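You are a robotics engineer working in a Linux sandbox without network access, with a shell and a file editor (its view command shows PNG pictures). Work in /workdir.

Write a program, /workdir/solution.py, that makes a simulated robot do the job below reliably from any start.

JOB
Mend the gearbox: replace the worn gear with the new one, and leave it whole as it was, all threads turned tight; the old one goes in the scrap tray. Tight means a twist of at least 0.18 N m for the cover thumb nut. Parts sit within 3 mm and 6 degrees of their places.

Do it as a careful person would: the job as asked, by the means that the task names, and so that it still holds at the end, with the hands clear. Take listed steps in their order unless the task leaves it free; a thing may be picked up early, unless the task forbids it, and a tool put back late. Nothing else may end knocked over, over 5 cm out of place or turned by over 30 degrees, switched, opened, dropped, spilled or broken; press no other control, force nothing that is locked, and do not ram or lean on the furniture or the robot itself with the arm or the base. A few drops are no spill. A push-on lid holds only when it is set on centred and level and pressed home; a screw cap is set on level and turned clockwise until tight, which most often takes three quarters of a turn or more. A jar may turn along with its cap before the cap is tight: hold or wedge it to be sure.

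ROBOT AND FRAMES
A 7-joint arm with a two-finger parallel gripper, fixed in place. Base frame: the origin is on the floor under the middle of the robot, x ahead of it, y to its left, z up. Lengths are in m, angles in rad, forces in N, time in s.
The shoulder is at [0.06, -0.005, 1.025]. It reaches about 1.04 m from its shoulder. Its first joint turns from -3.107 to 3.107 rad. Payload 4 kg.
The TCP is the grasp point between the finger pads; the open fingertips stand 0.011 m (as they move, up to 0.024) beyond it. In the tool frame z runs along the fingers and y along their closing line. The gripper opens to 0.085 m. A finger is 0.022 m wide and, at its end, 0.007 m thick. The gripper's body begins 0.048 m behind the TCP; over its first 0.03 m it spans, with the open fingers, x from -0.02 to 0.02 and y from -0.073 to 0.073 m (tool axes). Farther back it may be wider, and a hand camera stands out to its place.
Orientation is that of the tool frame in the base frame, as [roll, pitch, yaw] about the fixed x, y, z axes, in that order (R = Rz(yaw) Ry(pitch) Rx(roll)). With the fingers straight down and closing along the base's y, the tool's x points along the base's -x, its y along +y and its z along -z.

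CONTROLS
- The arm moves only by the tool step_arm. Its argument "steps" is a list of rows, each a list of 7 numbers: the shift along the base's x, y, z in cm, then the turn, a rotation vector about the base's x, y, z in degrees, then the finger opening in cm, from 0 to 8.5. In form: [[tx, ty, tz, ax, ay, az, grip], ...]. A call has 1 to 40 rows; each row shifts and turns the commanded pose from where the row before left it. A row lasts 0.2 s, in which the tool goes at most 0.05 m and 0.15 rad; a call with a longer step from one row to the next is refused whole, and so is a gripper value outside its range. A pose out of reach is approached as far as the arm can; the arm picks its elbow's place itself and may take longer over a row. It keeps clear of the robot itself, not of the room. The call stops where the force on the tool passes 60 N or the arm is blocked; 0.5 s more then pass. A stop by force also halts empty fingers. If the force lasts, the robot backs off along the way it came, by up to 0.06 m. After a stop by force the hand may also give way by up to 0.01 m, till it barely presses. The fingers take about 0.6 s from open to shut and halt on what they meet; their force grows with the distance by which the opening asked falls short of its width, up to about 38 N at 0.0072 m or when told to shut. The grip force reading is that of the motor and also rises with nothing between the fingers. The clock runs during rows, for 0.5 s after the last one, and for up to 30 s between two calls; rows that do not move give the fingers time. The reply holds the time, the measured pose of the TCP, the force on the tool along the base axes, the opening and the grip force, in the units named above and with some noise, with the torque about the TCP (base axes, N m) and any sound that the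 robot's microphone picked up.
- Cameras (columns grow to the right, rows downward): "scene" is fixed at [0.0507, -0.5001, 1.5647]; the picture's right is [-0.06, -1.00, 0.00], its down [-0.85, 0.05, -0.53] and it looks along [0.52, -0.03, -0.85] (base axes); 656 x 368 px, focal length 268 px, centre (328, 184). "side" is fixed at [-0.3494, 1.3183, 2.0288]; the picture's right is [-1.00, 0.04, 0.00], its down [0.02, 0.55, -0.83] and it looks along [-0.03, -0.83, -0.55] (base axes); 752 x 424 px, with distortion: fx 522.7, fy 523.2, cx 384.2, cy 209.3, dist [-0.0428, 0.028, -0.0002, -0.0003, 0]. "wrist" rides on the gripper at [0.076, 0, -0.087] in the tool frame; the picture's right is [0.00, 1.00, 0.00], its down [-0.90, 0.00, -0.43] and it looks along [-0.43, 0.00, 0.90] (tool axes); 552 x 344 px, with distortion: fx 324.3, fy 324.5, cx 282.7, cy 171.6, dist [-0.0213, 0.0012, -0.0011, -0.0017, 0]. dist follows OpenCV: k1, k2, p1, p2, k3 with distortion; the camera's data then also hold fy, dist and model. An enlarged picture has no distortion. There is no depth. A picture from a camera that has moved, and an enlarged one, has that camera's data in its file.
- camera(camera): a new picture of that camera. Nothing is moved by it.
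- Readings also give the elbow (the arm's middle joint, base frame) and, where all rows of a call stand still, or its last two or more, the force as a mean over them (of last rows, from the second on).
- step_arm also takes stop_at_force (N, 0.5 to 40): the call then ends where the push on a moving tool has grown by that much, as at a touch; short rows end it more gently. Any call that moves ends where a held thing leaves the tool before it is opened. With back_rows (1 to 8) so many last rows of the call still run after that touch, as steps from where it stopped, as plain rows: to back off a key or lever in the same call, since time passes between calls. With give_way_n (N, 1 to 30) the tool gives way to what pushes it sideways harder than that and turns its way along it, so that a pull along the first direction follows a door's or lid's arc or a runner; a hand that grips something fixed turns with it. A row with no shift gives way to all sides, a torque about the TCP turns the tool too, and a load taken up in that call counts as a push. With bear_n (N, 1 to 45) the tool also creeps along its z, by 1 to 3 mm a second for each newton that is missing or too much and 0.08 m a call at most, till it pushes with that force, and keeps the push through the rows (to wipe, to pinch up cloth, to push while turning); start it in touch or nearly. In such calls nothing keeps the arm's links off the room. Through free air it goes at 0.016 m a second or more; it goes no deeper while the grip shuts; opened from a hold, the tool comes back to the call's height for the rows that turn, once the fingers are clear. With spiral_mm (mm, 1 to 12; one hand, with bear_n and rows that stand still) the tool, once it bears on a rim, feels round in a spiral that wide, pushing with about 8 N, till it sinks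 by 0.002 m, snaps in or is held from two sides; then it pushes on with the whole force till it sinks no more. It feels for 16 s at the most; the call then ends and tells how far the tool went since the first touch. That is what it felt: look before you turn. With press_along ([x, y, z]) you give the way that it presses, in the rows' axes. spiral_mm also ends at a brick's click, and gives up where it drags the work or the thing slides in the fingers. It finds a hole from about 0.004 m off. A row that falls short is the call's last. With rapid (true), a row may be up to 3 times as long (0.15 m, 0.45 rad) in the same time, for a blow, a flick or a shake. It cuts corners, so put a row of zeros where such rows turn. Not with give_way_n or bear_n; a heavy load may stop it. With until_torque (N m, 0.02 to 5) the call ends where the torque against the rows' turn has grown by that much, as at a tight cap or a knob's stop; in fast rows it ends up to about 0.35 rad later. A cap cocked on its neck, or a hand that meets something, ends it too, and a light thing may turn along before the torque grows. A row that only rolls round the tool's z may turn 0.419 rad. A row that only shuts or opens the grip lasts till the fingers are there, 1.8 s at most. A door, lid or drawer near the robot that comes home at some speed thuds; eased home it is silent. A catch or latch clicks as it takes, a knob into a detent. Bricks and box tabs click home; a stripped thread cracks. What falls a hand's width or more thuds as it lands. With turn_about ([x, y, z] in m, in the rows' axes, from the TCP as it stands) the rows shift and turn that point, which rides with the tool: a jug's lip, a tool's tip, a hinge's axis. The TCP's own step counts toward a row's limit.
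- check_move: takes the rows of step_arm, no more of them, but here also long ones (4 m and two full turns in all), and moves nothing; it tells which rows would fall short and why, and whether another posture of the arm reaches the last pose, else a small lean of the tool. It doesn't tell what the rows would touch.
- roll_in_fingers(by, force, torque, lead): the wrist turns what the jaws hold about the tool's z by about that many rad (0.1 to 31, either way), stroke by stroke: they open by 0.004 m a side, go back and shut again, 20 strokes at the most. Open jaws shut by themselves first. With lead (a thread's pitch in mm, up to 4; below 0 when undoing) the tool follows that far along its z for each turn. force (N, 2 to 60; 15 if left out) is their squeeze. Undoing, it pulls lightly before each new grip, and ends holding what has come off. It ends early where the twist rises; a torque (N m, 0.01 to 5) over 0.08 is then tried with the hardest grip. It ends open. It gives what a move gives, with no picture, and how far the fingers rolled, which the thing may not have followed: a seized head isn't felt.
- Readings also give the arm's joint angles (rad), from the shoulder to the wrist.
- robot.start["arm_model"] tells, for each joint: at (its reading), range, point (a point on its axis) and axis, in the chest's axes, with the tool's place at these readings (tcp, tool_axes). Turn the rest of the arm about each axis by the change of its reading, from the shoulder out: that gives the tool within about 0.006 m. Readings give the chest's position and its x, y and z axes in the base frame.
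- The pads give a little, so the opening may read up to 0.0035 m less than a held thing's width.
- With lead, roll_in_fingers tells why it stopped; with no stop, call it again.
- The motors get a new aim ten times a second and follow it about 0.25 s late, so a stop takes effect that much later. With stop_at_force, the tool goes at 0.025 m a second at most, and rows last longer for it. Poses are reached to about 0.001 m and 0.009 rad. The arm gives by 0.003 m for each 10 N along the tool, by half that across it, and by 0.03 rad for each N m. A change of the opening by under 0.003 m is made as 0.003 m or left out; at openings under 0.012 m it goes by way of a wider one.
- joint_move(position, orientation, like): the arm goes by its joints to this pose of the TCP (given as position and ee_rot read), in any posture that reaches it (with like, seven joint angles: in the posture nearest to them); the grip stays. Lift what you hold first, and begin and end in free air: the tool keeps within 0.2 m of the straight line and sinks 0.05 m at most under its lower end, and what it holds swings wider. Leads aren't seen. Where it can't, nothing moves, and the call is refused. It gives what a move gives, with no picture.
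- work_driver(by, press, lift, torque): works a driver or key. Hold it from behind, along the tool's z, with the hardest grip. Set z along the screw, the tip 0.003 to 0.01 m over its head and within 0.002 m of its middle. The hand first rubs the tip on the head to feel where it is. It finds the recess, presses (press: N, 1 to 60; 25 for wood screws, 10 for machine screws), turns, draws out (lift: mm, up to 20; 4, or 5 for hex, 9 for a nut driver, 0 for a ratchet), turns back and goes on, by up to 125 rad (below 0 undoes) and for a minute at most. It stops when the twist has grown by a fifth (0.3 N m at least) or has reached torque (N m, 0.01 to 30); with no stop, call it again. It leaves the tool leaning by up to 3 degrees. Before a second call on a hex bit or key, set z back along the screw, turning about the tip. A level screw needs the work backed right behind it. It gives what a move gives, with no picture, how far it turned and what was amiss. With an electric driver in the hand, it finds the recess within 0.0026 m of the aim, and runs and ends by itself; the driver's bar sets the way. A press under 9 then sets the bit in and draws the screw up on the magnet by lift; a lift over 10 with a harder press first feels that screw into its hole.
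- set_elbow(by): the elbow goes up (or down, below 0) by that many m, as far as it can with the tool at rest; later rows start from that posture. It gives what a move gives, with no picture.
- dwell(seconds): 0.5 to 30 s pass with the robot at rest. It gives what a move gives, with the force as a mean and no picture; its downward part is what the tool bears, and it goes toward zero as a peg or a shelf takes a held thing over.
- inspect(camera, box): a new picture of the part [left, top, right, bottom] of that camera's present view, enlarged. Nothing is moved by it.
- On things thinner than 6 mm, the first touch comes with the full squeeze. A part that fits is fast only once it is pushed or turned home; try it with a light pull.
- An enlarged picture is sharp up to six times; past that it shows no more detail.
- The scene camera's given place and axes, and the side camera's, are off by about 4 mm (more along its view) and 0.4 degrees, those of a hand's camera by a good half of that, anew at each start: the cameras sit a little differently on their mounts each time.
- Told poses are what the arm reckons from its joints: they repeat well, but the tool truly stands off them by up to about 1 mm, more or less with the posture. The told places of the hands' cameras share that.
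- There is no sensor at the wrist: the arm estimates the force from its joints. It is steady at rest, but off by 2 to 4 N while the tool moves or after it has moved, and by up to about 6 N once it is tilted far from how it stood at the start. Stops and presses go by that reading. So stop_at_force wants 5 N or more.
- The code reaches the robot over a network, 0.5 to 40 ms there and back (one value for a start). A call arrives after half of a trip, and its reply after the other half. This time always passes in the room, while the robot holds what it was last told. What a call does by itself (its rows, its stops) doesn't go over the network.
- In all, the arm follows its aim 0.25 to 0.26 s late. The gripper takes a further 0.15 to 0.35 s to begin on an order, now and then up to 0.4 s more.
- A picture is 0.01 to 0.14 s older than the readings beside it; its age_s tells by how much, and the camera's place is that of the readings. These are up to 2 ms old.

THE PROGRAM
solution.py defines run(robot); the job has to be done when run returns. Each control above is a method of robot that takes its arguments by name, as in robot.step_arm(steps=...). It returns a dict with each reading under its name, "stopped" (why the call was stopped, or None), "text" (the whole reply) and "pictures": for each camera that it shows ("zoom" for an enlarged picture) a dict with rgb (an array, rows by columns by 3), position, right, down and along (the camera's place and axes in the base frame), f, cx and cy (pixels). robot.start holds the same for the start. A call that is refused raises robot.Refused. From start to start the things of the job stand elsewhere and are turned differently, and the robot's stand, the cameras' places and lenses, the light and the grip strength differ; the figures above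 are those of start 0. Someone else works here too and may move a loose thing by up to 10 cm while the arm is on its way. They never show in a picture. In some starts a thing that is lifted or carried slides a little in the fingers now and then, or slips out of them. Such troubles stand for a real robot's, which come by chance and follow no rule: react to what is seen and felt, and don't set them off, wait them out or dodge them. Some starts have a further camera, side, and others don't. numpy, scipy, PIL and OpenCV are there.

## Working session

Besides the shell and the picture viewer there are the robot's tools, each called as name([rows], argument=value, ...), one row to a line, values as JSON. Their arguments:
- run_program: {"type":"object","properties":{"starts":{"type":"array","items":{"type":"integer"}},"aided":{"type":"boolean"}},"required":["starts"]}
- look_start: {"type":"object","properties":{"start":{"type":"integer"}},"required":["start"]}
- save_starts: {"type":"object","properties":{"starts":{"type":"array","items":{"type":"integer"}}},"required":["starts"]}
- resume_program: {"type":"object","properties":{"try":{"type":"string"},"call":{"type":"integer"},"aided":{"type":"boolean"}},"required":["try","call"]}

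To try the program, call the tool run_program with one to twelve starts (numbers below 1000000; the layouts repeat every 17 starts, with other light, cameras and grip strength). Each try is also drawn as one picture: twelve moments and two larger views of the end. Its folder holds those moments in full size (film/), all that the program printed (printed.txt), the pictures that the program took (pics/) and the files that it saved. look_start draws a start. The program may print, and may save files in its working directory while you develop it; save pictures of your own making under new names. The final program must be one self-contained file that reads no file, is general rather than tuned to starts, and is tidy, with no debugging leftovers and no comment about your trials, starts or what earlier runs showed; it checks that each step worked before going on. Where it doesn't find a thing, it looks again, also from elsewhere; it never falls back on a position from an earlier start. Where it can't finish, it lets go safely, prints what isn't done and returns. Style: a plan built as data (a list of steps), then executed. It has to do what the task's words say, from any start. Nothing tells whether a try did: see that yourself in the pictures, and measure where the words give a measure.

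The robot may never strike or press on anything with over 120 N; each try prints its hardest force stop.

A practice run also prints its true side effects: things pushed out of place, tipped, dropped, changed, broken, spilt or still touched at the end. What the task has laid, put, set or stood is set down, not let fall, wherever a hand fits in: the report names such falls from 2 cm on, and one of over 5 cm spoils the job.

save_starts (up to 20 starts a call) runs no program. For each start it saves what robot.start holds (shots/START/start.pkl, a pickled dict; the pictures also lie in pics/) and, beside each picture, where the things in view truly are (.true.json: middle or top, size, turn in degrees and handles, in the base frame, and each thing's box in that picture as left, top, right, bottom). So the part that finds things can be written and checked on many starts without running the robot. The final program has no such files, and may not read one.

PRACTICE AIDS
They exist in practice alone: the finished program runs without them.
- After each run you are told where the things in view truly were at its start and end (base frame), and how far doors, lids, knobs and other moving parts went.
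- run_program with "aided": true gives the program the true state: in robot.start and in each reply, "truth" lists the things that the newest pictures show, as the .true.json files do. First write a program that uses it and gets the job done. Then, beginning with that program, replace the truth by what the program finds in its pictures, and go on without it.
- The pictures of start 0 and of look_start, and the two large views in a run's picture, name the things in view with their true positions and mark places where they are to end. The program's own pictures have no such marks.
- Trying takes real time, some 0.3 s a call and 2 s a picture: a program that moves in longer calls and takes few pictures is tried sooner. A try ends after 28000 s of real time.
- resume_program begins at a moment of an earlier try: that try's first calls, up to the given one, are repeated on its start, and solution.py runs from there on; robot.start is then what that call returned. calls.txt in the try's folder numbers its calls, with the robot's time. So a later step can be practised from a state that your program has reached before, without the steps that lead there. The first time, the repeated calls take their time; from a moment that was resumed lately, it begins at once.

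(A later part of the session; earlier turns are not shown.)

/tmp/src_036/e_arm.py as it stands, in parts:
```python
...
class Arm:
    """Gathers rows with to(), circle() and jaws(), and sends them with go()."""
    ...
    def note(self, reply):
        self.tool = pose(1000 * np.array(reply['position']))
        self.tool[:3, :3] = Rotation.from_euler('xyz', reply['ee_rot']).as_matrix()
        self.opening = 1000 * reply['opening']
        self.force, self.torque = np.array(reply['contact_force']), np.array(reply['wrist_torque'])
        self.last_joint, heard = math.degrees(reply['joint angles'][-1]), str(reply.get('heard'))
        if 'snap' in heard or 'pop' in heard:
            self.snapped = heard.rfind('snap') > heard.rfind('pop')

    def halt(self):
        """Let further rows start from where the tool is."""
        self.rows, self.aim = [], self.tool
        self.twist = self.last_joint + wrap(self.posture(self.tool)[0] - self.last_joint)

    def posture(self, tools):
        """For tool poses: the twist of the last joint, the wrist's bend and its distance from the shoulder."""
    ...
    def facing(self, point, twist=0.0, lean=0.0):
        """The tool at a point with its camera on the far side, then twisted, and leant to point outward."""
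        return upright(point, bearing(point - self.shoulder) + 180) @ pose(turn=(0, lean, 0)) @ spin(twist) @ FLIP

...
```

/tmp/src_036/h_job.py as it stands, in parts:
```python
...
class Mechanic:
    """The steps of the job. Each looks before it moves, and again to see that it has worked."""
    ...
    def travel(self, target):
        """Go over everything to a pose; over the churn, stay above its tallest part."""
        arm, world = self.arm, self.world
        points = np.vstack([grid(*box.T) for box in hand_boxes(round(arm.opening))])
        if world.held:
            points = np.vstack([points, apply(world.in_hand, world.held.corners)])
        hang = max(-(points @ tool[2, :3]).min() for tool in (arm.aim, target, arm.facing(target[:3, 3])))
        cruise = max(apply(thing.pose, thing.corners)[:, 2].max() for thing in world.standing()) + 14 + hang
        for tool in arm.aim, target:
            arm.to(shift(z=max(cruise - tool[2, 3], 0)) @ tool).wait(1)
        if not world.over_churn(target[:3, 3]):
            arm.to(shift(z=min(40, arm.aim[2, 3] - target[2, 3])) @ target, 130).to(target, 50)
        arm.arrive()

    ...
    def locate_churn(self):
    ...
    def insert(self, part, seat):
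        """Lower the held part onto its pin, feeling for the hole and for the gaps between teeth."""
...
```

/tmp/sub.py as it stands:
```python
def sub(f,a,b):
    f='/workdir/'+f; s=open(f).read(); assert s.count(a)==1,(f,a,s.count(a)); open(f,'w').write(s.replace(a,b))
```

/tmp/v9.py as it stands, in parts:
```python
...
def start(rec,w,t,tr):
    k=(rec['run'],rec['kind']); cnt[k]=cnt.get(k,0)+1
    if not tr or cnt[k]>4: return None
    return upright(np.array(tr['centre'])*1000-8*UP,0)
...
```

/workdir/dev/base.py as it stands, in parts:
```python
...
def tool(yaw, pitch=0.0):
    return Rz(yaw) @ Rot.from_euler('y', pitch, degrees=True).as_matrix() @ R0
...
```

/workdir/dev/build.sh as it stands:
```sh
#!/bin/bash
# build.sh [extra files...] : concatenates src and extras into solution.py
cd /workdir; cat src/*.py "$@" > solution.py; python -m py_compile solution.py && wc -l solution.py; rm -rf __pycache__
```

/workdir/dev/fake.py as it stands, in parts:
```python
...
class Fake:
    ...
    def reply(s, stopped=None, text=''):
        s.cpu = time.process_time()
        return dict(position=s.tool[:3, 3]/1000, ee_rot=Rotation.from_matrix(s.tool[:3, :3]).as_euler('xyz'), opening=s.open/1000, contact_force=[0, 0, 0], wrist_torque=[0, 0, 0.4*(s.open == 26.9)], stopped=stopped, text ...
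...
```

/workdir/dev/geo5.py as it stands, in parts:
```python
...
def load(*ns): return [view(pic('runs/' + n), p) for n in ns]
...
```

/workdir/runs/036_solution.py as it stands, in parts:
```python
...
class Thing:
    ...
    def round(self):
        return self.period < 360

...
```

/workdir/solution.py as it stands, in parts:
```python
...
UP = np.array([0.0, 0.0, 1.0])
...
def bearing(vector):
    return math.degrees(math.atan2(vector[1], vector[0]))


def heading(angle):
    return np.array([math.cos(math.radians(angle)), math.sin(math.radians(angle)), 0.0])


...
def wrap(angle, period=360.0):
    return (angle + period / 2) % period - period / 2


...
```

View /workdir/runs/036_start1055/film.png

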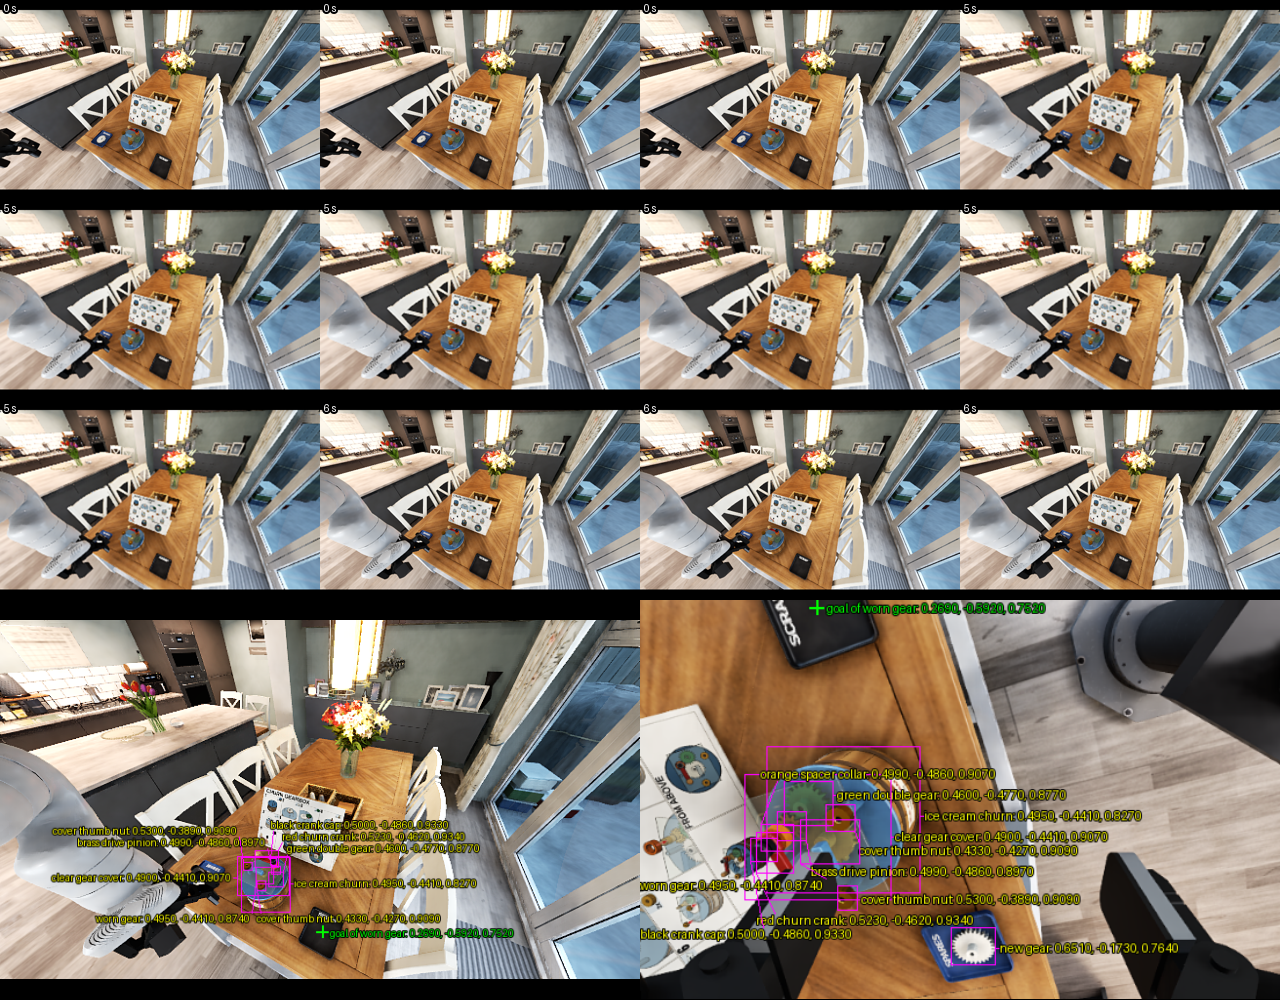

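save_starts(starts=[1055])

```text
shots/1055: start.pkl, pics/000_scene.true.json, pics/000_wrist.true.json, pics/000_side.true.json
```

```bash
cd /workdir; python3 - <<'E'
import pickle,glob,numpy as np
for f in sorted(glob.glob('shots/*/start.pkl'), key=lambda f:int(f.split('/')[1])):
    s=pickle.load(open(f,'rb'))
    print(f.split('/')[1], s['position'], s['ee_rot'], s['joint angles'], s['elbow'])
print(s['arm_model'])
print(s['text'])
E
ls shots
```

```text
0 [0.4259, -0.1544, 1.0954] [-3.141, 0.0, -3.14] [0.093, 0.218, 0.637, 1.489, -0.129, 1.478, -2.595] [0.155, 0.0019, 1.4351]
1 [0.0551, -0.372, 1.0987] [3.14, 0.0, -3.14] [-1.581, 0.143, 0.007, 1.534, -0.002, 1.466, -1.55] [0.0539, -0.06, 1.4411]
2 [0.4337, -0.1868, 1.1047] [-3.141, 0.0, 3.14] [-0.106, 0.258, 0.49, 1.395, -0.12, 1.518, -2.553] [0.1689, -0.018, 1.4311]
3 [0.0338, -0.3747, 1.142] [3.142, 0.0, -3.141] [-1.4, 0.143, 0.297, 1.4, -0.042, 1.606, -1.45] [0.0651, -0.0621, 1.4412]
4 [0.2418, -0.3908, 1.0899] [3.142, 0.002, -3.141] [-0.922, 0.284, 0.307, 1.388, -0.087, 1.482, -1.92] [0.1278, -0.099, 1.4278]
5 [0.125, -0.3549, 1.1125] [3.14, 0.002, 3.141] [-1.396, 0.113, 0.0, 1.525, -0.002, 1.504, -1.745] [0.0629, -0.0482, 1.4432]
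6 [0.2462, -0.2856, 1.1931] [-3.14, 0.002, -3.138] [-0.572, 0.068, 0.473, 1.323, -0.031, 1.756, -2.098] [0.0829, -0.0219, 1.444]
7 [0.3533, -0.1309, 1.1842] [-3.141, -0.002, -3.14] [-0.187, 0.019, 0.246, 1.398, -0.003, 1.726, -2.709] [0.068, -0.0069, 1.4452]
8 [0.2655, -0.2669, 1.1654] [-3.142, 0.0, -3.142] [-0.906, 0.056, 0.014, 1.421, -0.002, 1.665, -2.222] [0.07, -0.022, 1.445]
9 [0.1966, -0.3207, 1.1136] [-3.141, 0.0, -3.141] [-1.169, 0.084, 0.003, 1.555, 0.0, 1.504, -1.969] [0.0689, -0.0341, 1.444]
10 [0.1058, -0.3612, 1.1889] [-3.141, 0.0, -3.142] [-1.15, 0.127, 0.361, 1.269, -0.045, 1.752, -1.642] [0.077, -0.053, 1.4421]
11 [0.4273, -0.1699, 1.1067] [3.141, 0.0, -3.14] [0.002, 0.23, 0.578, 1.431, -0.126, 1.517, -2.571] [0.1591, -0.006, 1.4341]
12 [0.3667, -0.084, 1.1863] [-3.142, 0.0, -3.142] [0.009, 0.01, 0.286, 1.4, -0.003, 1.731, -2.864] [0.066, -0.006, 1.4457]
13 [0.015, -0.3761, 1.1213] [3.14, 0.0, 3.14] [-1.684, 0.155, 0.012, 1.447, -0.002, 1.541, -1.447] [0.047, -0.064, 1.4411]
14 [0.0483, -0.3735, 1.1107] [3.141, 0.001, -3.14] [-1.6, 0.143, 0.007, 1.496, -0.002, 1.504, -1.532] [0.053, -0.0599, 1.441]
15 [0.3844, -0.2962, 1.1187] [3.14, 0.0, -3.141] [-0.508, 0.305, 0.347, 1.272, -0.103, 1.583, -2.302] [0.169, -0.067, 1.426]
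16 [0.3767, -0.0152, 1.1594] [-3.141, 0.002, 3.142] [1.822, -0.471, 1.223, 1.515, 0.454, 1.775, 2.604] [0.115, -0.1779, 1.4018]
1055 [0.372, -0.0583, 1.165] [-3.141, 0.0, -3.14] [-2.192, -0.478, -1.243, 1.443, -0.468, 1.834, -2.283] [0.1679, 0.167, 1.396]
{'at': [-2.19144, -0.47822, -1.24302, 1.44251, -0.46757, 1.83382, -2.28359], 'range': [[-3.05433, 3.05433], [-2.19911, 2.19911], [-3.05433, 3.05433], [0.03491, 2.53073], [-3.05433, 3.05433], [-2.04204, 2.04204], [-3.05433, 3.05433]], 'point': [[0.06, 0.0, -0.1284], [0.0556, 0.0031, 0.0], [0.1067, 0.0856, 0.1868], [0.1678, 0.1675, 0.3708], [0.3046, 0.0188, 0.4223], [0.3718, -0.0583, 0.4499], [0.3719, -0.0583, 0.2824]], 'axis': [[0.0, 0.0, 1.0], [0.8135, -0.5816, 0.0], [-0.2676, -0.3743, -0.8879], [0.7507, 0.4966, -0.4356], [-0.6332, 0.7288, -0.2604], [0.755, 0.6558, -0.0006], [0.0002, 0.0007, 1.0]], 'slides': [False, False, False, False, False, False, False], 'tcp': [0.3719, -0.0584, 0.1404], 'tool_axes': [[-1.0, -0.0024, 0.0002], [-0.0024, 1.0, -0.0007], [-0.0002, -0.0007, -1.0]]}
clock: 0.0
position: [0.372, -0.0583, 1.165]
ee_rot: [-3.141, 0.0, -3.14]
contact_force: [-0.1, 0.0, 0.1]
wrist_torque: [-0.03, -0.01, 0.01]
opening: 0.0853
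finger_force: 0.0
joint angles: [-2.192, -0.478, -1.243, 1.443, -0.468, 1.834, -2.283]
elbow: [0.1679, 0.167, 1.396]
chest position: [-0.0001, -0.0002, 1.025]
chest axes: [[1.0, 0.0, 0.0], [0.0, 1.0, 0.0], [0.0, 0.0, 1.0]]
0
1
10
1055
11
12
13
14
15
16
2
3
4
5
6
7
8
9
```

save_starts(starts=[2000,2001,2002,2003,2004,2005,2006,2007,2008,2009,2010,2011,2012,2013,2014,2015,2016,2017,2018,2019])

```text
shots/2000: start.pkl, pics/000_scene.true.json, pics/000_wrist.true.json, pics/000_side.true.json
shots/2001: start.pkl, pics/000_scene.true.json, pics/000_wrist.true.json, pics/000_side.true.json
shots/2002: start.pkl, pics/000_scene.true.json, pics/000_wrist.true.json, pics/000_side.true.json
shots/2003: start.pkl, pics/000_scene.true.json, pics/000_wrist.true.json, pics/000_side.true.json
shots/2004: start.pkl, pics/000_scene.true.json, pics/000_wrist.true.json, pics/000_side.true.json
shots/2005: start.pkl, pics/000_scene.true.json, pics/000_wrist.true.json, pics/000_side.true.json
shots/2006: start.pkl, pics/000_scene.true.json, pics/000_wrist.true.json, pics/000_side.true.json
shots/2007: start.pkl, pics/000_scene.true.json, pics/000_wrist.true.json, pics/000_side.true.json
shots/2008: start.pkl, pics/000_scene.true.json, pics/000_wrist.true.json, pics/000_side.true.json
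shots/2009: start.pkl, pics/000_scene.true.json, pics/000_wrist.true.json, pics/000_side.true.json
shots/2010: start.pkl, pics/000_scene.true.json, pics/000_wrist.true.json, pics/000_side.true.json
shots/2011: start.pkl, pics/000_scene.true.json, pics/000_wrist.true.json, pics/000_side.true.json
shots/2012: start.pkl, pics/000_scene.true.json, pics/000_wrist.true.json, pics/000_side.true.json
shots/2013: start.pkl, pics/000_scene.true.json, pics/000_wrist.true.json, pics/000_side.true.json
shots/2014: start.pkl, pics/000_scene.true.json, pics/000_wrist.true.json, pics/000_side.true.json
shots/2015: start.pkl, pics/000_scene.true.json, pics/000_wrist.true.json, pics/000_side.true.json
shots/2016: start.pkl, pics/000_scene.true.json, pics/000_wrist.true.json, pics/000_side.true.json
shots/2017: start.pkl, pics/000_scene.true.json, pics/000_wrist.true.json, pics/000_side.true.json
shots/2018: start.pkl, pics/000_scene.true.json, pics/000_wrist.true.json, pics/000_side.true.json
shots/2019: start.pkl, pics/000_scene.true.json, pics/000_wrist.true.json, pics/000_side.true.json
```

save_starts(starts=[2020,2021,2022,2023,2024,2025,2026,2027,2028,2029,2030,2031,2032,2033,2034,2035,2036,2037,2038,2039])

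```text
shots/2020: start.pkl, pics/000_scene.true.json, pics/000_wrist.true.json, pics/000_side.true.json
shots/2021: start.pkl, pics/000_scene.true.json, pics/000_wrist.true.json, pics/000_side.true.json
shots/2022: start.pkl, pics/000_scene.true.json, pics/000_wrist.true.json, pics/000_side.true.json
shots/2023: start.pkl, pics/000_scene.true.json, pics/000_wrist.true.json, pics/000_side.true.json
shots/2024: start.pkl, pics/000_scene.true.json, pics/000_wrist.true.json, pics/000_side.true.json
shots/2025: start.pkl, pics/000_scene.true.json, pics/000_wrist.true.json, pics/000_side.true.json
shots/2026: start.pkl, pics/000_scene.true.json, pics/000_wrist.true.json, pics/000_side.true.json
shots/2027: start.pkl, pics/000_scene.true.json, pics/000_wrist.true.json, pics/000_side.true.json
shots/2028: start.pkl, pics/000_scene.true.json, pics/000_wrist.true.json, pics/000_side.true.json
shots/2029: start.pkl, pics/000_scene.true.json, pics/000_wrist.true.json, pics/000_side.true.json
shots/2030: start.pkl, pics/000_scene.true.json, pics/000_wrist.true.json, pics/000_side.true.json
shots/2031: start.pkl, pics/000_scene.true.json, pics/000_wrist.true.json, pics/000_side.true.json
shots/2032: start.pkl, pics/000_scene.true.json, pics/000_wrist.true.json, pics/000_side.true.json
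shots/2033: start.pkl, pics/000_scene.true.json, pics/000_wrist.true.json, pics/000_side.true.json
shots/2034: start.pkl, pics/000_scene.true.json, pics/000_wrist.true.json, pics/000_side.true.json
shots/2035: start.pkl, pics/000_scene.true.json, pics/000_wrist.true.json, pics/000_side.true.json
shots/2036: start.pkl, pics/000_scene.true.json, pics/000_wrist.true.json, pics/000_side.true.json
shots/2037: start.pkl, pics/000_scene.true.json, pics/000_wrist.true.json, pics/000_side.true.json
shots/2038: start.pkl, pics/000_scene.true.json, pics/000_wrist.true.json, pics/000_side.true.json
shots/2039: start.pkl, pics/000_scene.true.json, pics/000_wrist.true.json, pics/000_side.true.json
```

```bash
cd /workdir; python3 - <<'E'
import pickle,glob,numpy as np
for f in sorted(glob.glob('shots/2???/start.pkl'), key=lambda f:int(f.split('/')[1])):
    s=pickle.load(open(f,'rb'))
    print(f.split('/')[1], s['position'], s['joint angles'], s['elbow'], round(s['chest position'][2],3))
print('---')
for f in sorted(glob.glob('runs/*/log.pkl')):
    try: s,log=pickle.load(open(f,'rb'))
    except Exception as e: continue
    q=np.array([r['joint angles'] for n,k,r in log if isinstance(r,dict) and 'joint angles' in r])
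    if len(q) and (s['joint angles'][1]<0.0 or abs(q[:,2]).max()>1.0 or q[:,1].min()<0): print(f, s['joint angles'], q.min(0), q.max(0))
E
```

```text
2000 [0.0395, -0.3742, 1.1025] [-1.595, 0.147, 0.04, 1.518, -0.005, 1.478, -1.506] [0.0532, -0.061, 1.4409] 1.025
2001 [0.18, -0.3316, 1.1805] [-0.866, 0.093, 0.417, 1.337, -0.04, 1.717, -1.866] [0.0821, -0.035, 1.4439] 1.025
2002 [0.1261, -0.3544, 1.1841] [-1.098, 0.117, 0.349, 1.299, -0.04, 1.735, -1.703] [0.0779, -0.0482, 1.4421] 1.025
2003 [-0.0442, -0.3735, 1.0691] [-1.824, 0.19, 0.028, 1.571, -0.005, 1.384, -1.288] [0.035, -0.0761, 1.4379] 1.025
2004 [0.4337, -0.1559, 1.1392] [-0.122, 0.218, 0.368, 1.321, -0.079, 1.616, -2.663] [0.1522, -0.0171, 1.4348] 1.025
2005 [0.3754, -0.266, 1.1344] [-0.384, 0.239, 0.436, 1.316, -0.101, 1.607, -2.337] [0.1528, -0.044, 1.433] 1.025
2006 [0.4511, -0.0906, 1.1246] [0.267, 0.225, 0.658, 1.388, -0.138, 1.574, -2.763] [0.1559, 0.0191, 1.434] 1.025
2007 [0.2258, -0.3009, 1.125] [-1.025, 0.068, 0.051, 1.534, -0.003, 1.539, -2.065] [0.0701, -0.0282, 1.4449] 1.025
2008 [0.4429, -0.1239, 1.1082] [0.108, 0.222, 0.555, 1.433, -0.117, 1.518, -2.702] [0.1561, 0.0042, 1.4349] 1.025
2009 [0.1801, -0.4191, 1.07] [-1.29, 0.302, 0.007, 1.419, -0.002, 1.421, -1.845] [0.0891, -0.1219, 1.4271] 1.025
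2010 [0.4466, -0.1091, 1.1133] [0.213, 0.227, 0.646, 1.421, -0.136, 1.539, -2.716] [0.158, 0.0141, 1.4341] 1.025
2011 [0.4175, -0.0657, 1.1119] [0.382, 0.124, 0.661, 1.536, -0.075, 1.508, -2.861] [0.114, 0.015, 1.4421] 1.025
2012 [0.4394, -0.2276, 1.0697] [-0.148, 0.337, 0.574, 1.415, -0.183, 1.442, -2.421] [0.1999, -0.027, 1.421] 1.025
2013 [0.1256, -0.3549, 1.1766] [-0.997, 0.115, 0.468, 1.328, -0.052, 1.71, -1.688] [0.0831, -0.0459, 1.4419] 1.025
2014 [-0.0296, -0.3762, 1.1886] [-1.56, 0.182, 0.325, 1.204, -0.059, 1.761, -1.272] [0.0549, -0.0779, 1.4379] 1.025
2015 [0.3617, -0.1038, 1.1743] [-0.188, 0.012, 0.15, 1.436, -0.002, 1.691, -2.805] [0.065, -0.0061, 1.446] 1.025
2016 [0.3714, -0.0628, 1.1553] [-0.091, 0.005, 0.113, 1.504, -0.002, 1.63, -2.937] [0.0622, -0.006, 1.4461] 1.025
2017 [0.1206, -0.3565, 1.1951] [-1.061, 0.122, 0.414, 1.258, -0.049, 1.768, -1.676] [0.0811, -0.05, 1.4419] 1.025
2018 [0.2409, -0.2884, 1.1378] [-1.014, 0.063, 0.002, 1.501, -0.002, 1.58, -2.126] [0.0691, -0.0251, 1.4449] 1.025
2019 [0.0321, -0.3745, 1.1551] [-1.307, 0.147, 0.417, 1.358, -0.059, 1.649, -1.428] [0.0711, -0.064, 1.441] 1.025
2020 [0.3043, -0.2209, 1.1971] [-0.424, 0.044, 0.337, 1.333, -0.014, 1.768, -2.382] [0.0759, -0.0139, 1.4448] 1.025
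2021 [0.3024, -0.3003, 1.0938] [-0.885, 0.176, 0.012, 1.508, 0.0, 1.459, -2.244] [0.1029, -0.061, 1.4391] 1.025
2022 [0.4049, -0.1207, 1.1467] [0.239, 0.129, 0.688, 1.422, -0.082, 1.618, -2.702] [0.1179, 0.0069, 1.4419] 1.025
2023 [-0.0197, -0.3767, 1.1494] [-1.482, 0.168, 0.379, 1.351, -0.061, 1.634, -1.29] [0.0609, -0.0731, 1.4392] 1.025
2024 [0.0848, -0.3664, 1.1056] [-1.499, 0.129, 0.009, 1.527, -0.002, 1.485, -1.634] [0.059, -0.054, 1.4421] 1.025
2025 [0.0888, -0.3657, 1.1133] [-1.496, 0.126, 0.0, 1.506, 0.0, 1.508, -1.646] [0.0589, -0.053, 1.4419] 1.025
2026 [0.2933, -0.2348, 1.194] [-0.478, 0.047, 0.339, 1.339, -0.016, 1.759, -2.328] [0.0769, -0.015, 1.445] 1.025
2027 [0.2522, -0.2785, 1.1747] [-0.59, 0.056, 0.414, 1.393, -0.021, 1.696, -2.142] [0.0778, -0.0189, 1.445] 1.025
2028 [0.4179, -0.1915, 1.1062] [-0.054, 0.234, 0.583, 1.428, -0.129, 1.517, -2.51] [0.16, -0.012, 1.4332] 1.025
2029 [0.2184, -0.3061, 1.1806] [-0.679, 0.075, 0.468, 1.358, -0.035, 1.717, -2.0] [0.083, -0.026, 1.4439] 1.025
2030 [0.4344, -0.0118, 1.1131] [2.08, -0.583, 1.428, 1.513, 0.581, 1.695, 2.541] [0.18, -0.192, 1.3802] 1.025
2031 [0.3558, -0.123, 1.1918] [-0.002, 0.016, 0.408, 1.377, -0.007, 1.749, -2.731] [0.0689, -0.0059, 1.4449] 1.025
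2032 [0.4238, -0.1788, 1.0932] [0.028, 0.241, 0.644, 1.47, -0.143, 1.478, -2.527] [0.164, -0.004, 1.4331] 1.025
2033 [0.2291, -0.2981, 1.1217] [-1.054, 0.068, 0.007, 1.546, -0.002, 1.527, -2.08] [0.0702, -0.028, 1.4448] 1.025
2034 [0.3677, -0.0793, 1.1488] [-0.148, 0.005, 0.11, 1.524, -0.002, 1.613, -2.883] [0.062, -0.006, 1.446] 1.025
2035 [0.4569, -0.0726, 1.1283] [0.737, 0.576, 1.677, 1.382, -0.59, 1.785, -2.321] [0.242, 0.148, 1.374] 1.025
2036 [0.0065, -0.3758, 1.1028] [-1.717, 0.161, -0.002, 1.501, 0.0, 1.484, -1.426] [0.045, -0.065, 1.4401] 1.025
2037 [0.2633, -0.2697, 1.1425] [-0.92, 0.052, 0.01, 1.496, -0.002, 1.59, -2.213] [0.0689, -0.021, 1.4449] 1.025
2038 [0.4112, -0.2051, 1.1538] [-0.234, 0.227, 0.407, 1.265, -0.089, 1.667, -2.519] [0.1529, -0.0279, 1.4341] 1.025
2039 [0.3213, -0.3287, 1.1024] [-0.661, 0.255, 0.328, 1.389, -0.08, 1.51, -2.155] [0.1421, -0.0709, 1.4309] 1.025
---
runs/020_start16/log.pkl [1.822, -0.471, 1.223, 1.515, 0.454, 1.775, 2.604] [-0.892 -0.024  0.187  0.508 -0.719  1.018 -2.051] [0.894 1.136 0.935 1.51  0.019 1.765 1.641]
runs/021_start0/log.pkl [0.093, 0.218, 0.637, 1.489, -0.129, 1.478, -2.595] [-1.424  0.443 -1.265  0.394 -0.988  0.796 -2.112] [-0.342  1.353  1.374  1.663  0.955  1.892  2.454]
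runs/021_start16/log.pkl [1.822, -0.471, 1.223, 1.515, 0.454, 1.775, 2.604] [-1.564 -0.026 -1.346  0.304 -1.178  0.642 -2.522] [0.904 1.395 1.597 1.716 1.058 1.766 2.494]
runs/021_start2/log.pkl [-0.106, 0.258, 0.49, 1.395, -0.12, 1.518, -2.553] [-1.482  0.454 -1.234  0.347 -0.365  0.831 -1.485] [-0.487  1.377  0.473  1.576  0.941  1.749  1.932]
runs/021_start5/log.pkl [-1.396, 0.113, 0.0, 1.525, -0.002, 1.504, -1.745] [-1.255  0.579 -1.189  0.375  0.119  0.972 -1.607] [-0.48   1.3   -0.031  1.356  0.942  1.759  2.021]
runs/021_start6/log.pkl [-0.572, 0.068, 0.473, 1.323, -0.031, 1.756, -2.098] [-1.751  0.243 -1.375  0.826 -0.956  0.475 -2.358] [-0.209  1.211  1.428  2.032  1.065  1.677  2.169]
runs/021_start7/log.pkl [-0.187, 0.019, 0.246, 1.398, -0.003, 1.726, -2.709] [-1.655  0.435 -1.321  0.326 -0.904  0.789 -2.428] [-0.077  1.421  1.171  1.597  1.194  1.744  2.257]
runs/021_start9/log.pkl [-1.169, 0.084, 0.003, 1.555, 0.0, 1.504, -1.969] [-1.295  0.445 -1.269  0.346  0.038  0.733 -2.096] [-0.49   1.389 -0.056  1.667  0.949  1.724  1.979]
runs/022_start11/log.pkl [0.002, 0.23, 0.578, 1.431, -0.126, 1.517, -2.571] [-1.499  0.36  -1.269  0.356 -1.045  0.798 -2.138] [0.719 1.351 1.454 1.758 0.958 1.939 2.559]
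runs/022_start12/log.pkl [0.009, 0.01, 0.286, 1.4, -0.003, 1.731, -2.864] [-1.571  0.051 -1.491  0.942 -0.609  0.555 -1.812] [-0.173  1.066  0.719  1.941  0.998  1.497  1.752]
runs/022_start13/log.pkl [-1.684, 0.155, 0.012, 1.447, -0.002, 1.541, -1.447] [-1.614  0.379 -1.307  0.775 -1.101  0.689 -2.065] [-2.000e-03  1.281e+00  1.600e+00  1.847e+00  9.320e-01  1.759e+00
  2.454e+00]
runs/022_start15/log.pkl [-0.508, 0.305, 0.347, 1.272, -0.103, 1.583, -2.302] [-1.553  0.323 -1.424  0.642 -0.953  0.62  -2.009] [-0.188  1.211  1.419  1.791  1.072  1.733  2.381]
runs/022_start18/log.pkl [-1.401, 0.115, 0.007, 1.552, 0.0, 1.475, -1.733] [-1.606  0.471 -1.391  0.344 -1.03   0.702 -2.403] [-0.003  1.403  1.449  1.651  1.122  1.913  2.417]
runs/022_start19/log.pkl [-1.485, 0.126, 0.017, 1.443, -0.005, 1.571, -1.641] [-1.663  0.3   -1.274  0.358 -1.246  0.651 -2.332] [-0.129  1.428  1.239  1.986  1.019  2.053  1.953]
runs/022_start20/log.pkl [-0.817, 0.232, 0.016, 1.428, -0.003, 1.482, -2.307] [-1.658  0.476 -1.323  0.351 -1.171  0.733 -2.354] [-0.26   1.365  1.307  1.656  1.11   1.984  2.244]
runs/022_start21/log.pkl [-1.515, 0.173, 0.382, 1.33, -0.065, 1.651, -1.253] [-1.744  0.23  -1.468  1.03  -0.967  0.562 -2.522] [-0.187  1.204  1.536  1.923  1.04   1.611  2.32 ]
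runs/022_start22/log.pkl [-1.41, 0.113, 0.009, 1.487, -0.002, 1.541, -1.721] [-1.393  0.506 -1.23   0.344 -1.415  0.726 -2.48 ] [0.14  1.354 1.077 1.611 1.066 1.772 2.477]
runs/022_start24/log.pkl [-0.4, 0.049, 0.494, 1.346, -0.024, 1.751, -2.251] [-1.625  0.438 -1.351  0.415 -1.016  0.892 -2.431] [0.237 1.365 1.377 1.585 1.101 1.927 2.271]
runs/022_start26/log.pkl [-0.464, 0.236, 0.253, 1.194, -0.059, 1.716, -2.438] [-1.738  0.443 -1.279  0.353 -0.197  0.75  -2.196] [-0.447  1.34   0.269  1.607  0.979  1.689  1.957]
runs/022_start8/log.pkl [-0.906, 0.056, 0.014, 1.421, -0.002, 1.665, -2.222] [-1.751  0.234 -1.473  1.051 -0.974  0.576 -1.815] [-0.201  1.192  1.545  2.025  0.998  1.632  2.217]
runs/023_start100/log.pkl [0.763, 0.546, 1.646, 1.389, -0.555, 1.763, -2.365] [-1.55   0.375 -1.344  0.803 -0.939  0.642 -1.981] [0.003 1.257 1.403 1.848 0.967 1.721 2.414]
runs/023_start101/log.pkl [-0.897, 0.054, 0.054, 1.559, -0.003, 1.529, -2.187] [-1.407  0.45  -1.374  0.326 -1.101  0.744 -2.391] [-0.195  1.367  1.525  1.674  1.035  1.894  2.482]
runs/023_start102/log.pkl [-0.927, 0.099, 0.354, 1.269, -0.035, 1.778, -1.871] [-1.623  0.438 -1.264  0.337 -1.031  0.503 -2.285] [-0.33   1.356  1.428  1.655  0.998  1.815  2.494]
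runs/023_start103/log.pkl [-1.279, 0.096, 0.002, 1.438, 0.0, 1.607, -1.862] [-1.358  0.466 -1.318  0.347 -1.077  0.71  -2.135] [-0.119  1.346  1.499  1.676  0.995  1.902  2.457]
runs/023_start104/log.pkl [-1.157, 0.08, 0.0, 1.456, 0.0, 1.606, -1.984] [-1.656  0.475 -1.344  0.323 -0.969  0.735 -2.313] [-0.339  1.382  1.326  1.641  1.056  1.906  2.278]
runs/023_start105/log.pkl [-1.302, 0.143, 0.391, 1.344, -0.056, 1.665, -1.456] [-1.569  0.243 -1.239  0.365 -1.173  0.763 -2.244] [0.415 1.368 1.604 1.827 0.948 1.813 2.281]
runs/023_start106/log.pkl [-0.031, 0.232, 0.579, 1.431, -0.131, 1.515, -2.538] [-1.848  0.229 -1.475  0.525 -0.935  0.449 -2.428] [-0.19   1.463  1.517  2.079  1.197  1.878  2.335]
runs/023_start107/log.pkl [-0.963, 0.063, 0.054, 1.522, -0.003, 1.559, -2.124] [-1.44   0.567 -1.196  0.367 -1.086  0.841 -2.375] [-0.222  1.342  1.401  1.445  0.965  1.765  2.421]
runs/023_start108/log.pkl [-0.635, 0.066, 0.429, 1.363, -0.028, 1.717, -2.082] [-1.868  0.319 -1.524  0.803 -0.974  0.682 -2.655] [-0.03   1.363  1.461  1.859  1.26   1.728  2.421]
runs/023_start109/log.pkl [-0.885, 0.051, 0.023, 1.477, 0.0, 1.613, -2.236] [-1.538  0.457 -1.272  0.346 -1.077  0.752 -2.368] [-0.187  1.386  1.506  1.649  1.007  1.887  2.375]
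runs/023_start110/log.pkl [-0.963, 0.103, 0.405, 1.319, -0.042, 1.728, -1.782] [-1.747  0.225 -1.471  0.939 -0.974  0.496 -1.922] [-0.201  1.11   1.531  2.039  1.007  1.602  2.239]
runs/023_start111/log.pkl [-1.34, 0.105, 0.012, 1.51, -0.002, 1.527, -1.789] [-1.438  0.473 -1.241  0.328 -1.162  0.693 -2.491] [0.119 1.415 1.527 1.691 0.976 1.885 2.417]
runs/024_start112/log.pkl [0.044, 0.164, 0.668, 1.489, -0.101, 1.524, -2.517] [-1.965  0.206 -1.545  0.984 -0.983  0.614 -2.609] [0.152 1.353 1.604 1.805 1.246 1.676 2.365]
runs/024_start113/log.pkl [-0.023, 0.016, 0.494, 1.396, -0.007, 1.731, -2.625] [-1.428  0.386 -1.264  0.354 -1.072  0.798 -2.058] [-0.199  1.379  1.388  1.522  0.953  1.918  2.456]
runs/024_start114/log.pkl [-1.035, 0.106, 0.363, 1.323, -0.038, 1.716, -1.751] [-1.573  0.209 -1.627  1.011 -0.941  0.695 -1.979] [0.007 1.096 1.52  1.71  1.1   1.609 2.246]
runs/024_start115/log.pkl [-1.318, 0.155, 0.374, 1.22, -0.058, 1.777, -1.466] [-1.613  0.337 -1.306  0.555 -1.147  0.723 -2.021] [-0.061  1.464  1.48   1.642  0.96   1.716  2.346]
runs/024_start116/log.pkl [-1.025, 0.07, 0.051, 1.504, -0.003, 1.569, -2.066] [-1.557  0.489 -1.162  0.346 -1.07   0.887 -2.103] [-0.314  1.37   1.382  1.538  0.929  1.855  2.395]
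runs/024_start117/log.pkl [-1.386, 0.108, 0.0, 1.456, 0.0, 1.576, -1.756] [-1.548  0.358 -1.354  0.377 -0.953  0.798 -2.122] [-0.201  1.279  1.424  1.62   0.963  1.724  2.409]
runs/024_start118/log.pkl [-0.887, 0.054, 0.002, 1.417, 0.0, 1.67, -2.251] [-1.426  0.45  -1.285  0.374 -1.012  0.848 -2.128] [-0.265  1.377  1.419  1.508  1.028  1.897  2.388]
runs/024_start119/log.pkl [1.845, -0.543, 1.164, 1.475, 0.518, 1.861, 2.564] [-1.527 -0.031 -1.358  0.36  -1.016  0.909 -2.512] [0.885 1.37  1.419 1.477 1.042 1.909 2.477]
runs/024_start120/log.pkl [-1.489, 0.126, 0.017, 1.477, -0.002, 1.538, -1.637] [-1.614  0.475 -1.386  0.344 -1.07   0.394 -2.398] [0.073 1.386 1.452 1.597 1.131 1.861 2.421]
runs/024_start124/log.pkl [-1.379, 0.113, 0.003, 1.574, -0.002, 1.452, -1.759] [-1.325  0.579 -1.148  0.342 -1.178  0.764 -2.26 ] [-0.213  1.333  1.504  1.342  0.916  1.778  2.382]
runs/024_start127/log.pkl [-1.25, 0.093, 0.002, 1.484, 0.0, 1.567, -1.888] [-1.749  0.248 -1.491  0.915 -0.953  0.639 -1.702] [-0.192  1.1    1.51   1.77   1.058  1.58   2.314]
runs/024_start128/log.pkl [-1.086, 0.073, 0.003, 1.433, -0.002, 1.637, -2.054] [-1.267  0.466 -1.269  0.335 -1.155  0.826 -2.185] [-0.141  1.395  1.599  1.548  1.002  1.859  2.464]
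runs/035_start1043/log.pkl [-0.026, 0.016, 0.384, 1.377, -0.007, 1.751, -2.733] [-1.11  -0.007 -0.234  0.75  -0.557  0.785 -1.309] [-0.257  1.176  0.667  1.923  0.168  1.557  1.555]
```

```bash
cd /workdir; export OMP_NUM_THREADS=1 OPENBLAS_NUM_THREADS=1; python3 - <<'E'
import sys; sys.path.insert(0,'/tmp')
from sub import sub
sub('src/e_arm.py', """        self.last_joint, heard = math.degrees(reply['joint angles'][-1]), str(reply.get('heard'))
""", """        self.joints, heard = np.degrees(reply['joint angles']), str(reply.get('heard'))
""")
sub('src/e_arm.py', """        self.twist = self.last_joint + wrap(self.posture(self.tool)[0] - self.last_joint)
""", """        self.twist = self.joints[-1] + wrap(self.posture(self.tool)[0] - self.joints[-1])

    def unwind(self):
        \"\"\"If the arm is wound round, bring it by its joints into the posture with the elbow up, high in free air.\"\"\"
        for farther in 0, 60, 120:
            if abs(self.joints[2]) < 50:
                return
            outward = bearing(self.tool[:3, 3] - self.shoulder)
            target = self.facing(self.tool[:3, 3] + 40 * UP + farther * heading(outward))
            with suppress(self.robot.Refused):
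                self.note(self.robot.joint_move(
                    position=(target[:3, 3] / 1000).tolist(), like=np.radians([outward, 10, 0, 80, 0, 90, 0]).tolist(),
                    orientation=Rotation.from_matrix(target[:3, :3]).as_euler('xyz').tolist()))
                self.halt()
""")
sub('src/h_job.py', """        arm, world = self.arm, self.world
        self.locate_churn()
        views = []
""", """        arm, world = self.arm, self.world
        arm.unwind()
        self.locate_churn()
        views = []
""")
E
grep -n last_joint src/*.py dev/*.py
cat > dev/x_wind.py <<'E'


def _wind_test(robot):
    m = Mechanic(robot); a = m.arm
    print('start', a.joints)
    if a.joints[0] < -100:
        keep = Arm.unwind; Arm.unwind = lambda s: None
        try: m.locate_churn()
        except Trouble as e: print('without unwinding:', e, a.joints, robot.log[-1][2]['text'][-400:])
        return
    a.unwind(); print('after', a.joints, a.tool[:3, 3], a.twist, [(n, r if isinstance(r, str) else r['text'][-300:]) for n, k, r in robot.log])
    m.locate_churn(); print('located', a.joints)
_run = _wind_test
E
dev/build.sh dev/hooks.py dev/x_wind.py; cp solution.py runs/037_solution.py
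```

```text
2140 solution.py
```

run_program(starts=[1055,2030,2035,16])

```text
start 1055: the program ran to its end; ended at 5 s after 4 calls; force stops 0; side effects: none; picture: runs/040_start1055/film.png
truly, at the start (base frame, m): ice cream churn middle [0.495, -0.441, 0.827], turned -135.0 degrees; new gear middle [0.651, -0.173, 0.764], turned -132.0 degrees; green double gear middle [0.46, -0.477, 0.877], turned -135.0 degrees; brass drive pinion middle [0.499, -0.486, 0.897], turned -135.0 degrees; clear gear cover middle [0.49, -0.441, 0.907], turned -135.0 degrees; orange spacer collar middle [0.499, -0.486, 0.907], turned -135.0 degrees; red churn crank middle [0.523, -0.462, 0.934], turned -135.0 degrees; cover thumb nut middle [0.53, -0.389, 0.909], turned -135.0 degrees; cover thumb nut middle [0.433, -0.427, 0.909], turned -135.0 degrees; black crank cap middle [0.5, -0.486, 0.933], turned -135.0 degrees; worn gear middle [0.495, -0.441, 0.874], turned -135.0 degrees; icream scrap top [0.269, -0.592, 0.752], turned -136.0 degrees
truly, at the end (base frame, m): ice cream churn middle [0.495, -0.441, 0.827], turned -135.0 degrees; new gear middle [0.651, -0.173, 0.764], turned -132.0 degrees; green double gear middle [0.46, -0.477, 0.877], turned -135.0 degrees; brass drive pinion middle [0.499, -0.486, 0.897], turned -135.0 degrees; clear gear cover middle [0.49, -0.441, 0.907], turned -135.0 degrees; orange spacer collar middle [0.499, -0.486, 0.907], turned -135.0 degrees; red churn crank middle [0.523, -0.462, 0.934], turned -135.0 degrees; cover thumb nut middle [0.53, -0.389, 0.909], turned -135.0 degrees; cover thumb nut middle [0.433, -0.427, 0.909], turned -135.0 degrees; black crank cap middle [0.5, -0.486, 0.933], turned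 -135.0 degrees; worn gear middle [0.495, -0.441, 0.874], turned -135.0 degrees; icream scrap top [0.269, -0.592, 0.752], turned -136.0 degrees
start [-125.6  -27.4  -71.2   82.7  -26.8  105.1 -130.8]
without unwinding: the arm fell short [-175.6  -23.   -86.5   77.7  -22.6   94.9  -69.1] .0
joint angles: [-3.065, -0.401, -1.51, 1.356, -0.394, 1.656, -1.206]
elbow: [0.2288, 0.024, 1.41]
out of reach, approached as far as the arm can: row 1 (row 1: joint 1 at its end (1 is at the shoulder); short by 0.016 m and 0.035 rad)
joints allow a turn about the tool's z of: [1.92, -4.363]
chest position: [-0.0001, -0.0002, 1.025]
chest axes: [[1.0, 0.0, 0.0], [0.0, 1.0, 0.0], [0.0, 0.0, 1.0]]

start 2030: the program ran to its end; ended at 13 s after 4 calls; force stops 0; side effects: none; picture: runs/040_start2030/film.png
truly, at the start (base frame, m): ice cream churn middle [0.53, -0.406, 0.827], turned -135.0 degrees; new gear middle [0.663, -0.149, 0.764], turned -147.0 degrees; green double gear middle [0.495, -0.441, 0.877], turned -135.0 degrees; brass drive pinion middle [0.534, -0.451, 0.897], turned -135.0 degrees; clear gear cover middle [0.525, -0.405, 0.907], turned -135.0 degrees; orange spacer collar middle [0.535, -0.45, 0.907], turned -135.0 degrees; red churn crank middle [0.559, -0.427, 0.934], turned -135.0 degrees; cover thumb nut middle [0.566, -0.353, 0.909], turned -135.0 degrees; cover thumb nut middle [0.468, -0.392, 0.909], turned -135.0 degrees; black crank cap middle [0.535, -0.45, 0.933], turned -135.0 degrees; worn gear middle [0.53, -0.406, 0.874], turned -135.0 degrees; icream scrap top [0.254, -0.587, 0.752], turned -118.0 degrees
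truly, at the end (base frame, m): ice cream churn middle [0.53, -0.406, 0.827], turned -135.0 degrees; new gear middle [0.663, -0.149, 0.764], turned -147.0 degrees; green double gear middle [0.495, -0.441, 0.877], turned -135.0 degrees; brass drive pinion middle [0.534, -0.451, 0.897], turned -135.0 degrees; clear gear cover middle [0.525, -0.405, 0.907], turned -135.0 degrees; orange spacer collar middle [0.535, -0.45, 0.907], turned -135.0 degrees; red churn crank middle [0.559, -0.427, 0.934], turned -135.0 degrees; cover thumb nut middle [0.566, -0.353, 0.909], turned -135.0 degrees; cover thumb nut middle [0.468, -0.392, 0.909], turned -135.0 degrees; black crank cap middle [0.535, -0.45, 0.933], turned -135.0 degrees; worn gear middle [0.53, -0.406, 0.874], turned -135.0 degrees; icream scrap top [0.254, -0.587, 0.752], turned -118.0 degrees; churn leaflet middle [0.728, -0.604, 0.881], turned -135.0 degrees
start [119.2 -33.4  81.8  86.7  33.3  97.1 145.6]
after [-1.7  8.3  0.3 77.9  0.  93.8  0.3] [ 434.1  -11.9 1152.9] 0.0902083627668398 [('joint_move', '-0.03]\ncontact_force: [-0.6, 0.5, 0.2]\nwrist_torque: [-0.09, 0.05, 0.13]\nopening: 0.0853\nfinger_force: 0.0\njoint angles: [-0.03, 0.145, 0.005, 1.36, 0.0, 1.637, 0.005]\nelbow: [0.12, -0.0071, 1.4409]\nchest position: [0.0, -0.0002, 1.025]\nchest axes: [[1.0, 0.0, 0.0], [0.0, 1.0, 0.0], [0.0, 0.0, 1.0]]')]
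located [-33.   28.5  17.3  52.9 -10.1  79.9   5.7]

start 2035: the program ran to its end; ended at 12 s after 4 calls; force stops 0; side effects: none; picture: runs/040_start2035/film.png
truly, at the start (base frame, m): ice cream churn middle [0.424, -0.37, 0.827], turned -135.0 degrees; new gear middle [0.583, -0.117, 0.764], turned -137.0 degrees; green double gear middle [0.389, -0.406, 0.877], turned -135.0 degrees; brass drive pinion middle [0.428, -0.416, 0.897], turned -135.0 degrees; clear gear cover middle [0.419, -0.37, 0.907], turned -135.0 degrees; orange spacer collar middle [0.429, -0.415, 0.907], turned -135.0 degrees; red churn crank middle [0.453, -0.391, 0.934], turned -135.0 degrees; cover thumb nut middle [0.46, -0.318, 0.909], turned -135.0 degrees; cover thumb nut middle [0.362, -0.356, 0.909], turned -135.0 degrees; black crank cap middle [0.429, -0.415, 0.933], turned -135.0 degrees; worn gear middle [0.424, -0.37, 0.874], turned -135.0 degrees; icream scrap top [0.167, -0.528, 0.752], turned -148.0 degrees; blue spares tray middle [0.59, -0.125, 0.756], turned -137.0 degrees
truly, at the end (base frame, m): ice cream churn middle [0.424, -0.37, 0.827], turned -135.0 degrees; new gear middle [0.583, -0.117, 0.764], turned -137.0 degrees; green double gear middle [0.389, -0.406, 0.877], turned -135.0 degrees; brass drive pinion middle [0.428, -0.416, 0.897], turned -135.0 degrees; clear gear cover middle [0.419, -0.37, 0.907], turned -135.0 degrees; orange spacer collar middle [0.429, -0.415, 0.907], turned -135.0 degrees; red churn crank middle [0.453, -0.391, 0.934], turned -135.0 degrees; cover thumb nut middle [0.46, -0.318, 0.909], turned -135.0 degrees; cover thumb nut middle [0.362, -0.356, 0.909], turned -135.0 degrees; black crank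 cap middle [0.429, -0.415, 0.933], turned -135.0 degrees; worn gear middle [0.424, -0.37, 0.874], turned -135.0 degrees; icream scrap top [0.167, -0.528, 0.752], turned -148.0 degrees; churn leaflet middle [0.622, -0.568, 0.881], turned -135.0 degrees
start [  42.2   33.    96.1   79.2  -33.8  102.3 -133. ]
after [-3.1 12.7 10.3 69.6 -2.3 98.2  2.5] [ 456.9  -72.8 1168.3] 0.03932577609641896 [('joint_move', 'ntact_force: [1.0, -1.5, -0.4]\nwrist_torque: [0.27, 0.24, -0.06]\nopening: 0.0853\nfinger_force: 0.1\njoint angles: [-0.054, 0.222, 0.18, 1.215, -0.04, 1.714, 0.044]\nelbow: [0.1531, -0.0109, 1.4352]\nchest position: [0.0001, 0.0001, 1.0249]\nchest axes: [[1.0, 0.0, 0.0], [0.0, 1.0, 0.0], [0.0, 0.0, 1.0]]')]
located [-27.8  14.4  25.6  71.8  -8.3  74.9   6.3]

start 16: the program ran to its end; ended at 12 s after 4 calls; force stops 0; side effects: none; picture: runs/040_start16/film.png
truly, at the start (base frame, m): ice cream churn middle [0.495, -0.441, 0.827], turned -135.0 degrees; new gear middle [0.63, -0.204, 0.764], turned -129.0 degrees; green double gear middle [0.46, -0.477, 0.877], turned -135.0 degrees; brass drive pinion middle [0.499, -0.486, 0.897], turned -135.0 degrees; clear gear cover middle [0.49, -0.44, 0.907], turned -135.0 degrees; orange spacer collar middle [0.499, -0.486, 0.907], turned -135.0 degrees; red churn crank middle [0.523, -0.462, 0.934], turned -135.0 degrees; cover thumb nut middle [0.53, -0.389, 0.909], turned -135.0 degrees; cover thumb nut middle [0.433, -0.427, 0.909], turned -135.0 degrees; black crank cap middle [0.5, -0.486, 0.933], turned -135.0 degrees; worn gear middle [0.495, -0.441, 0.874], turned -135.0 degrees; icream scrap top [0.209, -0.603, 0.752], turned -139.0 degrees
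truly, at the end (base frame, m): ice cream churn middle [0.495, -0.441, 0.827], turned -135.0 degrees; new gear middle [0.63, -0.204, 0.764], turned -129.0 degrees; green double gear middle [0.46, -0.477, 0.877], turned -135.0 degrees; brass drive pinion middle [0.499, -0.486, 0.897], turned -135.0 degrees; clear gear cover middle [0.49, -0.44, 0.907], turned -135.0 degrees; orange spacer collar middle [0.499, -0.486, 0.907], turned -135.0 degrees; red churn crank middle [0.523, -0.462, 0.934], turned -135.0 degrees; cover thumb nut middle [0.53, -0.389, 0.909], turned -135.0 degrees; cover thumb nut middle [0.433, -0.427, 0.909], turned -135.0 degrees; black crank cap middle [0.5, -0.486, 0.933], turned -135.0 degrees; worn gear middle [0.495, -0.441, 0.874], turned -135.0 degrees; icream scrap top [0.209, -0.603, 0.752], turned -139.0 degrees
start [104.4 -27.   70.1  86.8  26.  101.7 149.2]
after [ 10.1   1.1  13.5  77.3  -0.1 101.9   0.7] [ 377.1  -15.3 1199.6] 0.13288908597015148 [('joint_move', 'ontact_force: [-0.3, -0.7, 1.5]\nwrist_torque: [0.13, -0.02, 0.1]\nopening: 0.0851\nfinger_force: 0.1\njoint angles: [0.176, 0.019, 0.236, 1.349, -0.002, 1.778, 0.012]\nelbow: [0.0709, -0.0041, 1.445]\nchest position: [0.0001, 0.0001, 1.0247]\nchest axes: [[1.0, 0.0, 0.0], [0.0, 1.0, 0.0], [0.0, 0.0, 1.0]]')]
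located [-33.2  31.4  31.9  41.4 -20.5  90.6   8.6]
```

```bash
cd /workdir; export OMP_NUM_THREADS=1 OPENBLAS_NUM_THREADS=1; python3 - <<'E'
import sys; sys.path.insert(0,'/tmp')
from sub import sub
sub('src/e_arm.py', "            if abs(self.joints[2]) < 50:\n", "            if abs(self.joints[[2, 4]]).max() < 50:\n")
E
dev/build.sh; cp solution.py runs/044_solution.py; rm -rf /tmp/src_044; cp -r src /tmp/src_044; awk 'length>120' solution.py | wc -l; grep -c "DEV\|_say" solution.py; diff runs/036_solution.py solution.py
```

```text
2041 solution.py
0
0
691c691
<         self.last_joint, heard = math.degrees(reply['joint angles'][-1]), str(reply.get('heard'))
---
>         self.joints, heard = np.degrees(reply['joint angles']), str(reply.get('heard'))
698c698,711
<         self.twist = self.last_joint + wrap(self.posture(self.tool)[0] - self.last_joint)
---
>         self.twist = self.joints[-1] + wrap(self.posture(self.tool)[0] - self.joints[-1])
> 
>     def unwind(self):
>         """If the arm is wound round, bring it by its joints into the posture with the elbow up, high in free air."""
>         for farther in 0, 60, 120:
>             if abs(self.joints[[2, 4]]).max() < 50:
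>                 return
>             outward = bearing(self.tool[:3, 3] - self.shoulder)
>             target = self.facing(self.tool[:3, 3] + 40 * UP + farther * heading(outward))
>             with suppress(self.robot.Refused):
>                 self.note(self.robot.joint_move(
>                     position=(target[:3, 3] / 1000).tolist(), like=np.radians([outward, 10, 0, 80, 0, 90, 0]).tolist(),
>                     orientation=Rotation.from_matrix(target[:3, :3]).as_euler('xyz').tolist()))
>                 self.halt()
1656a1670
>         arm.unwind()
```

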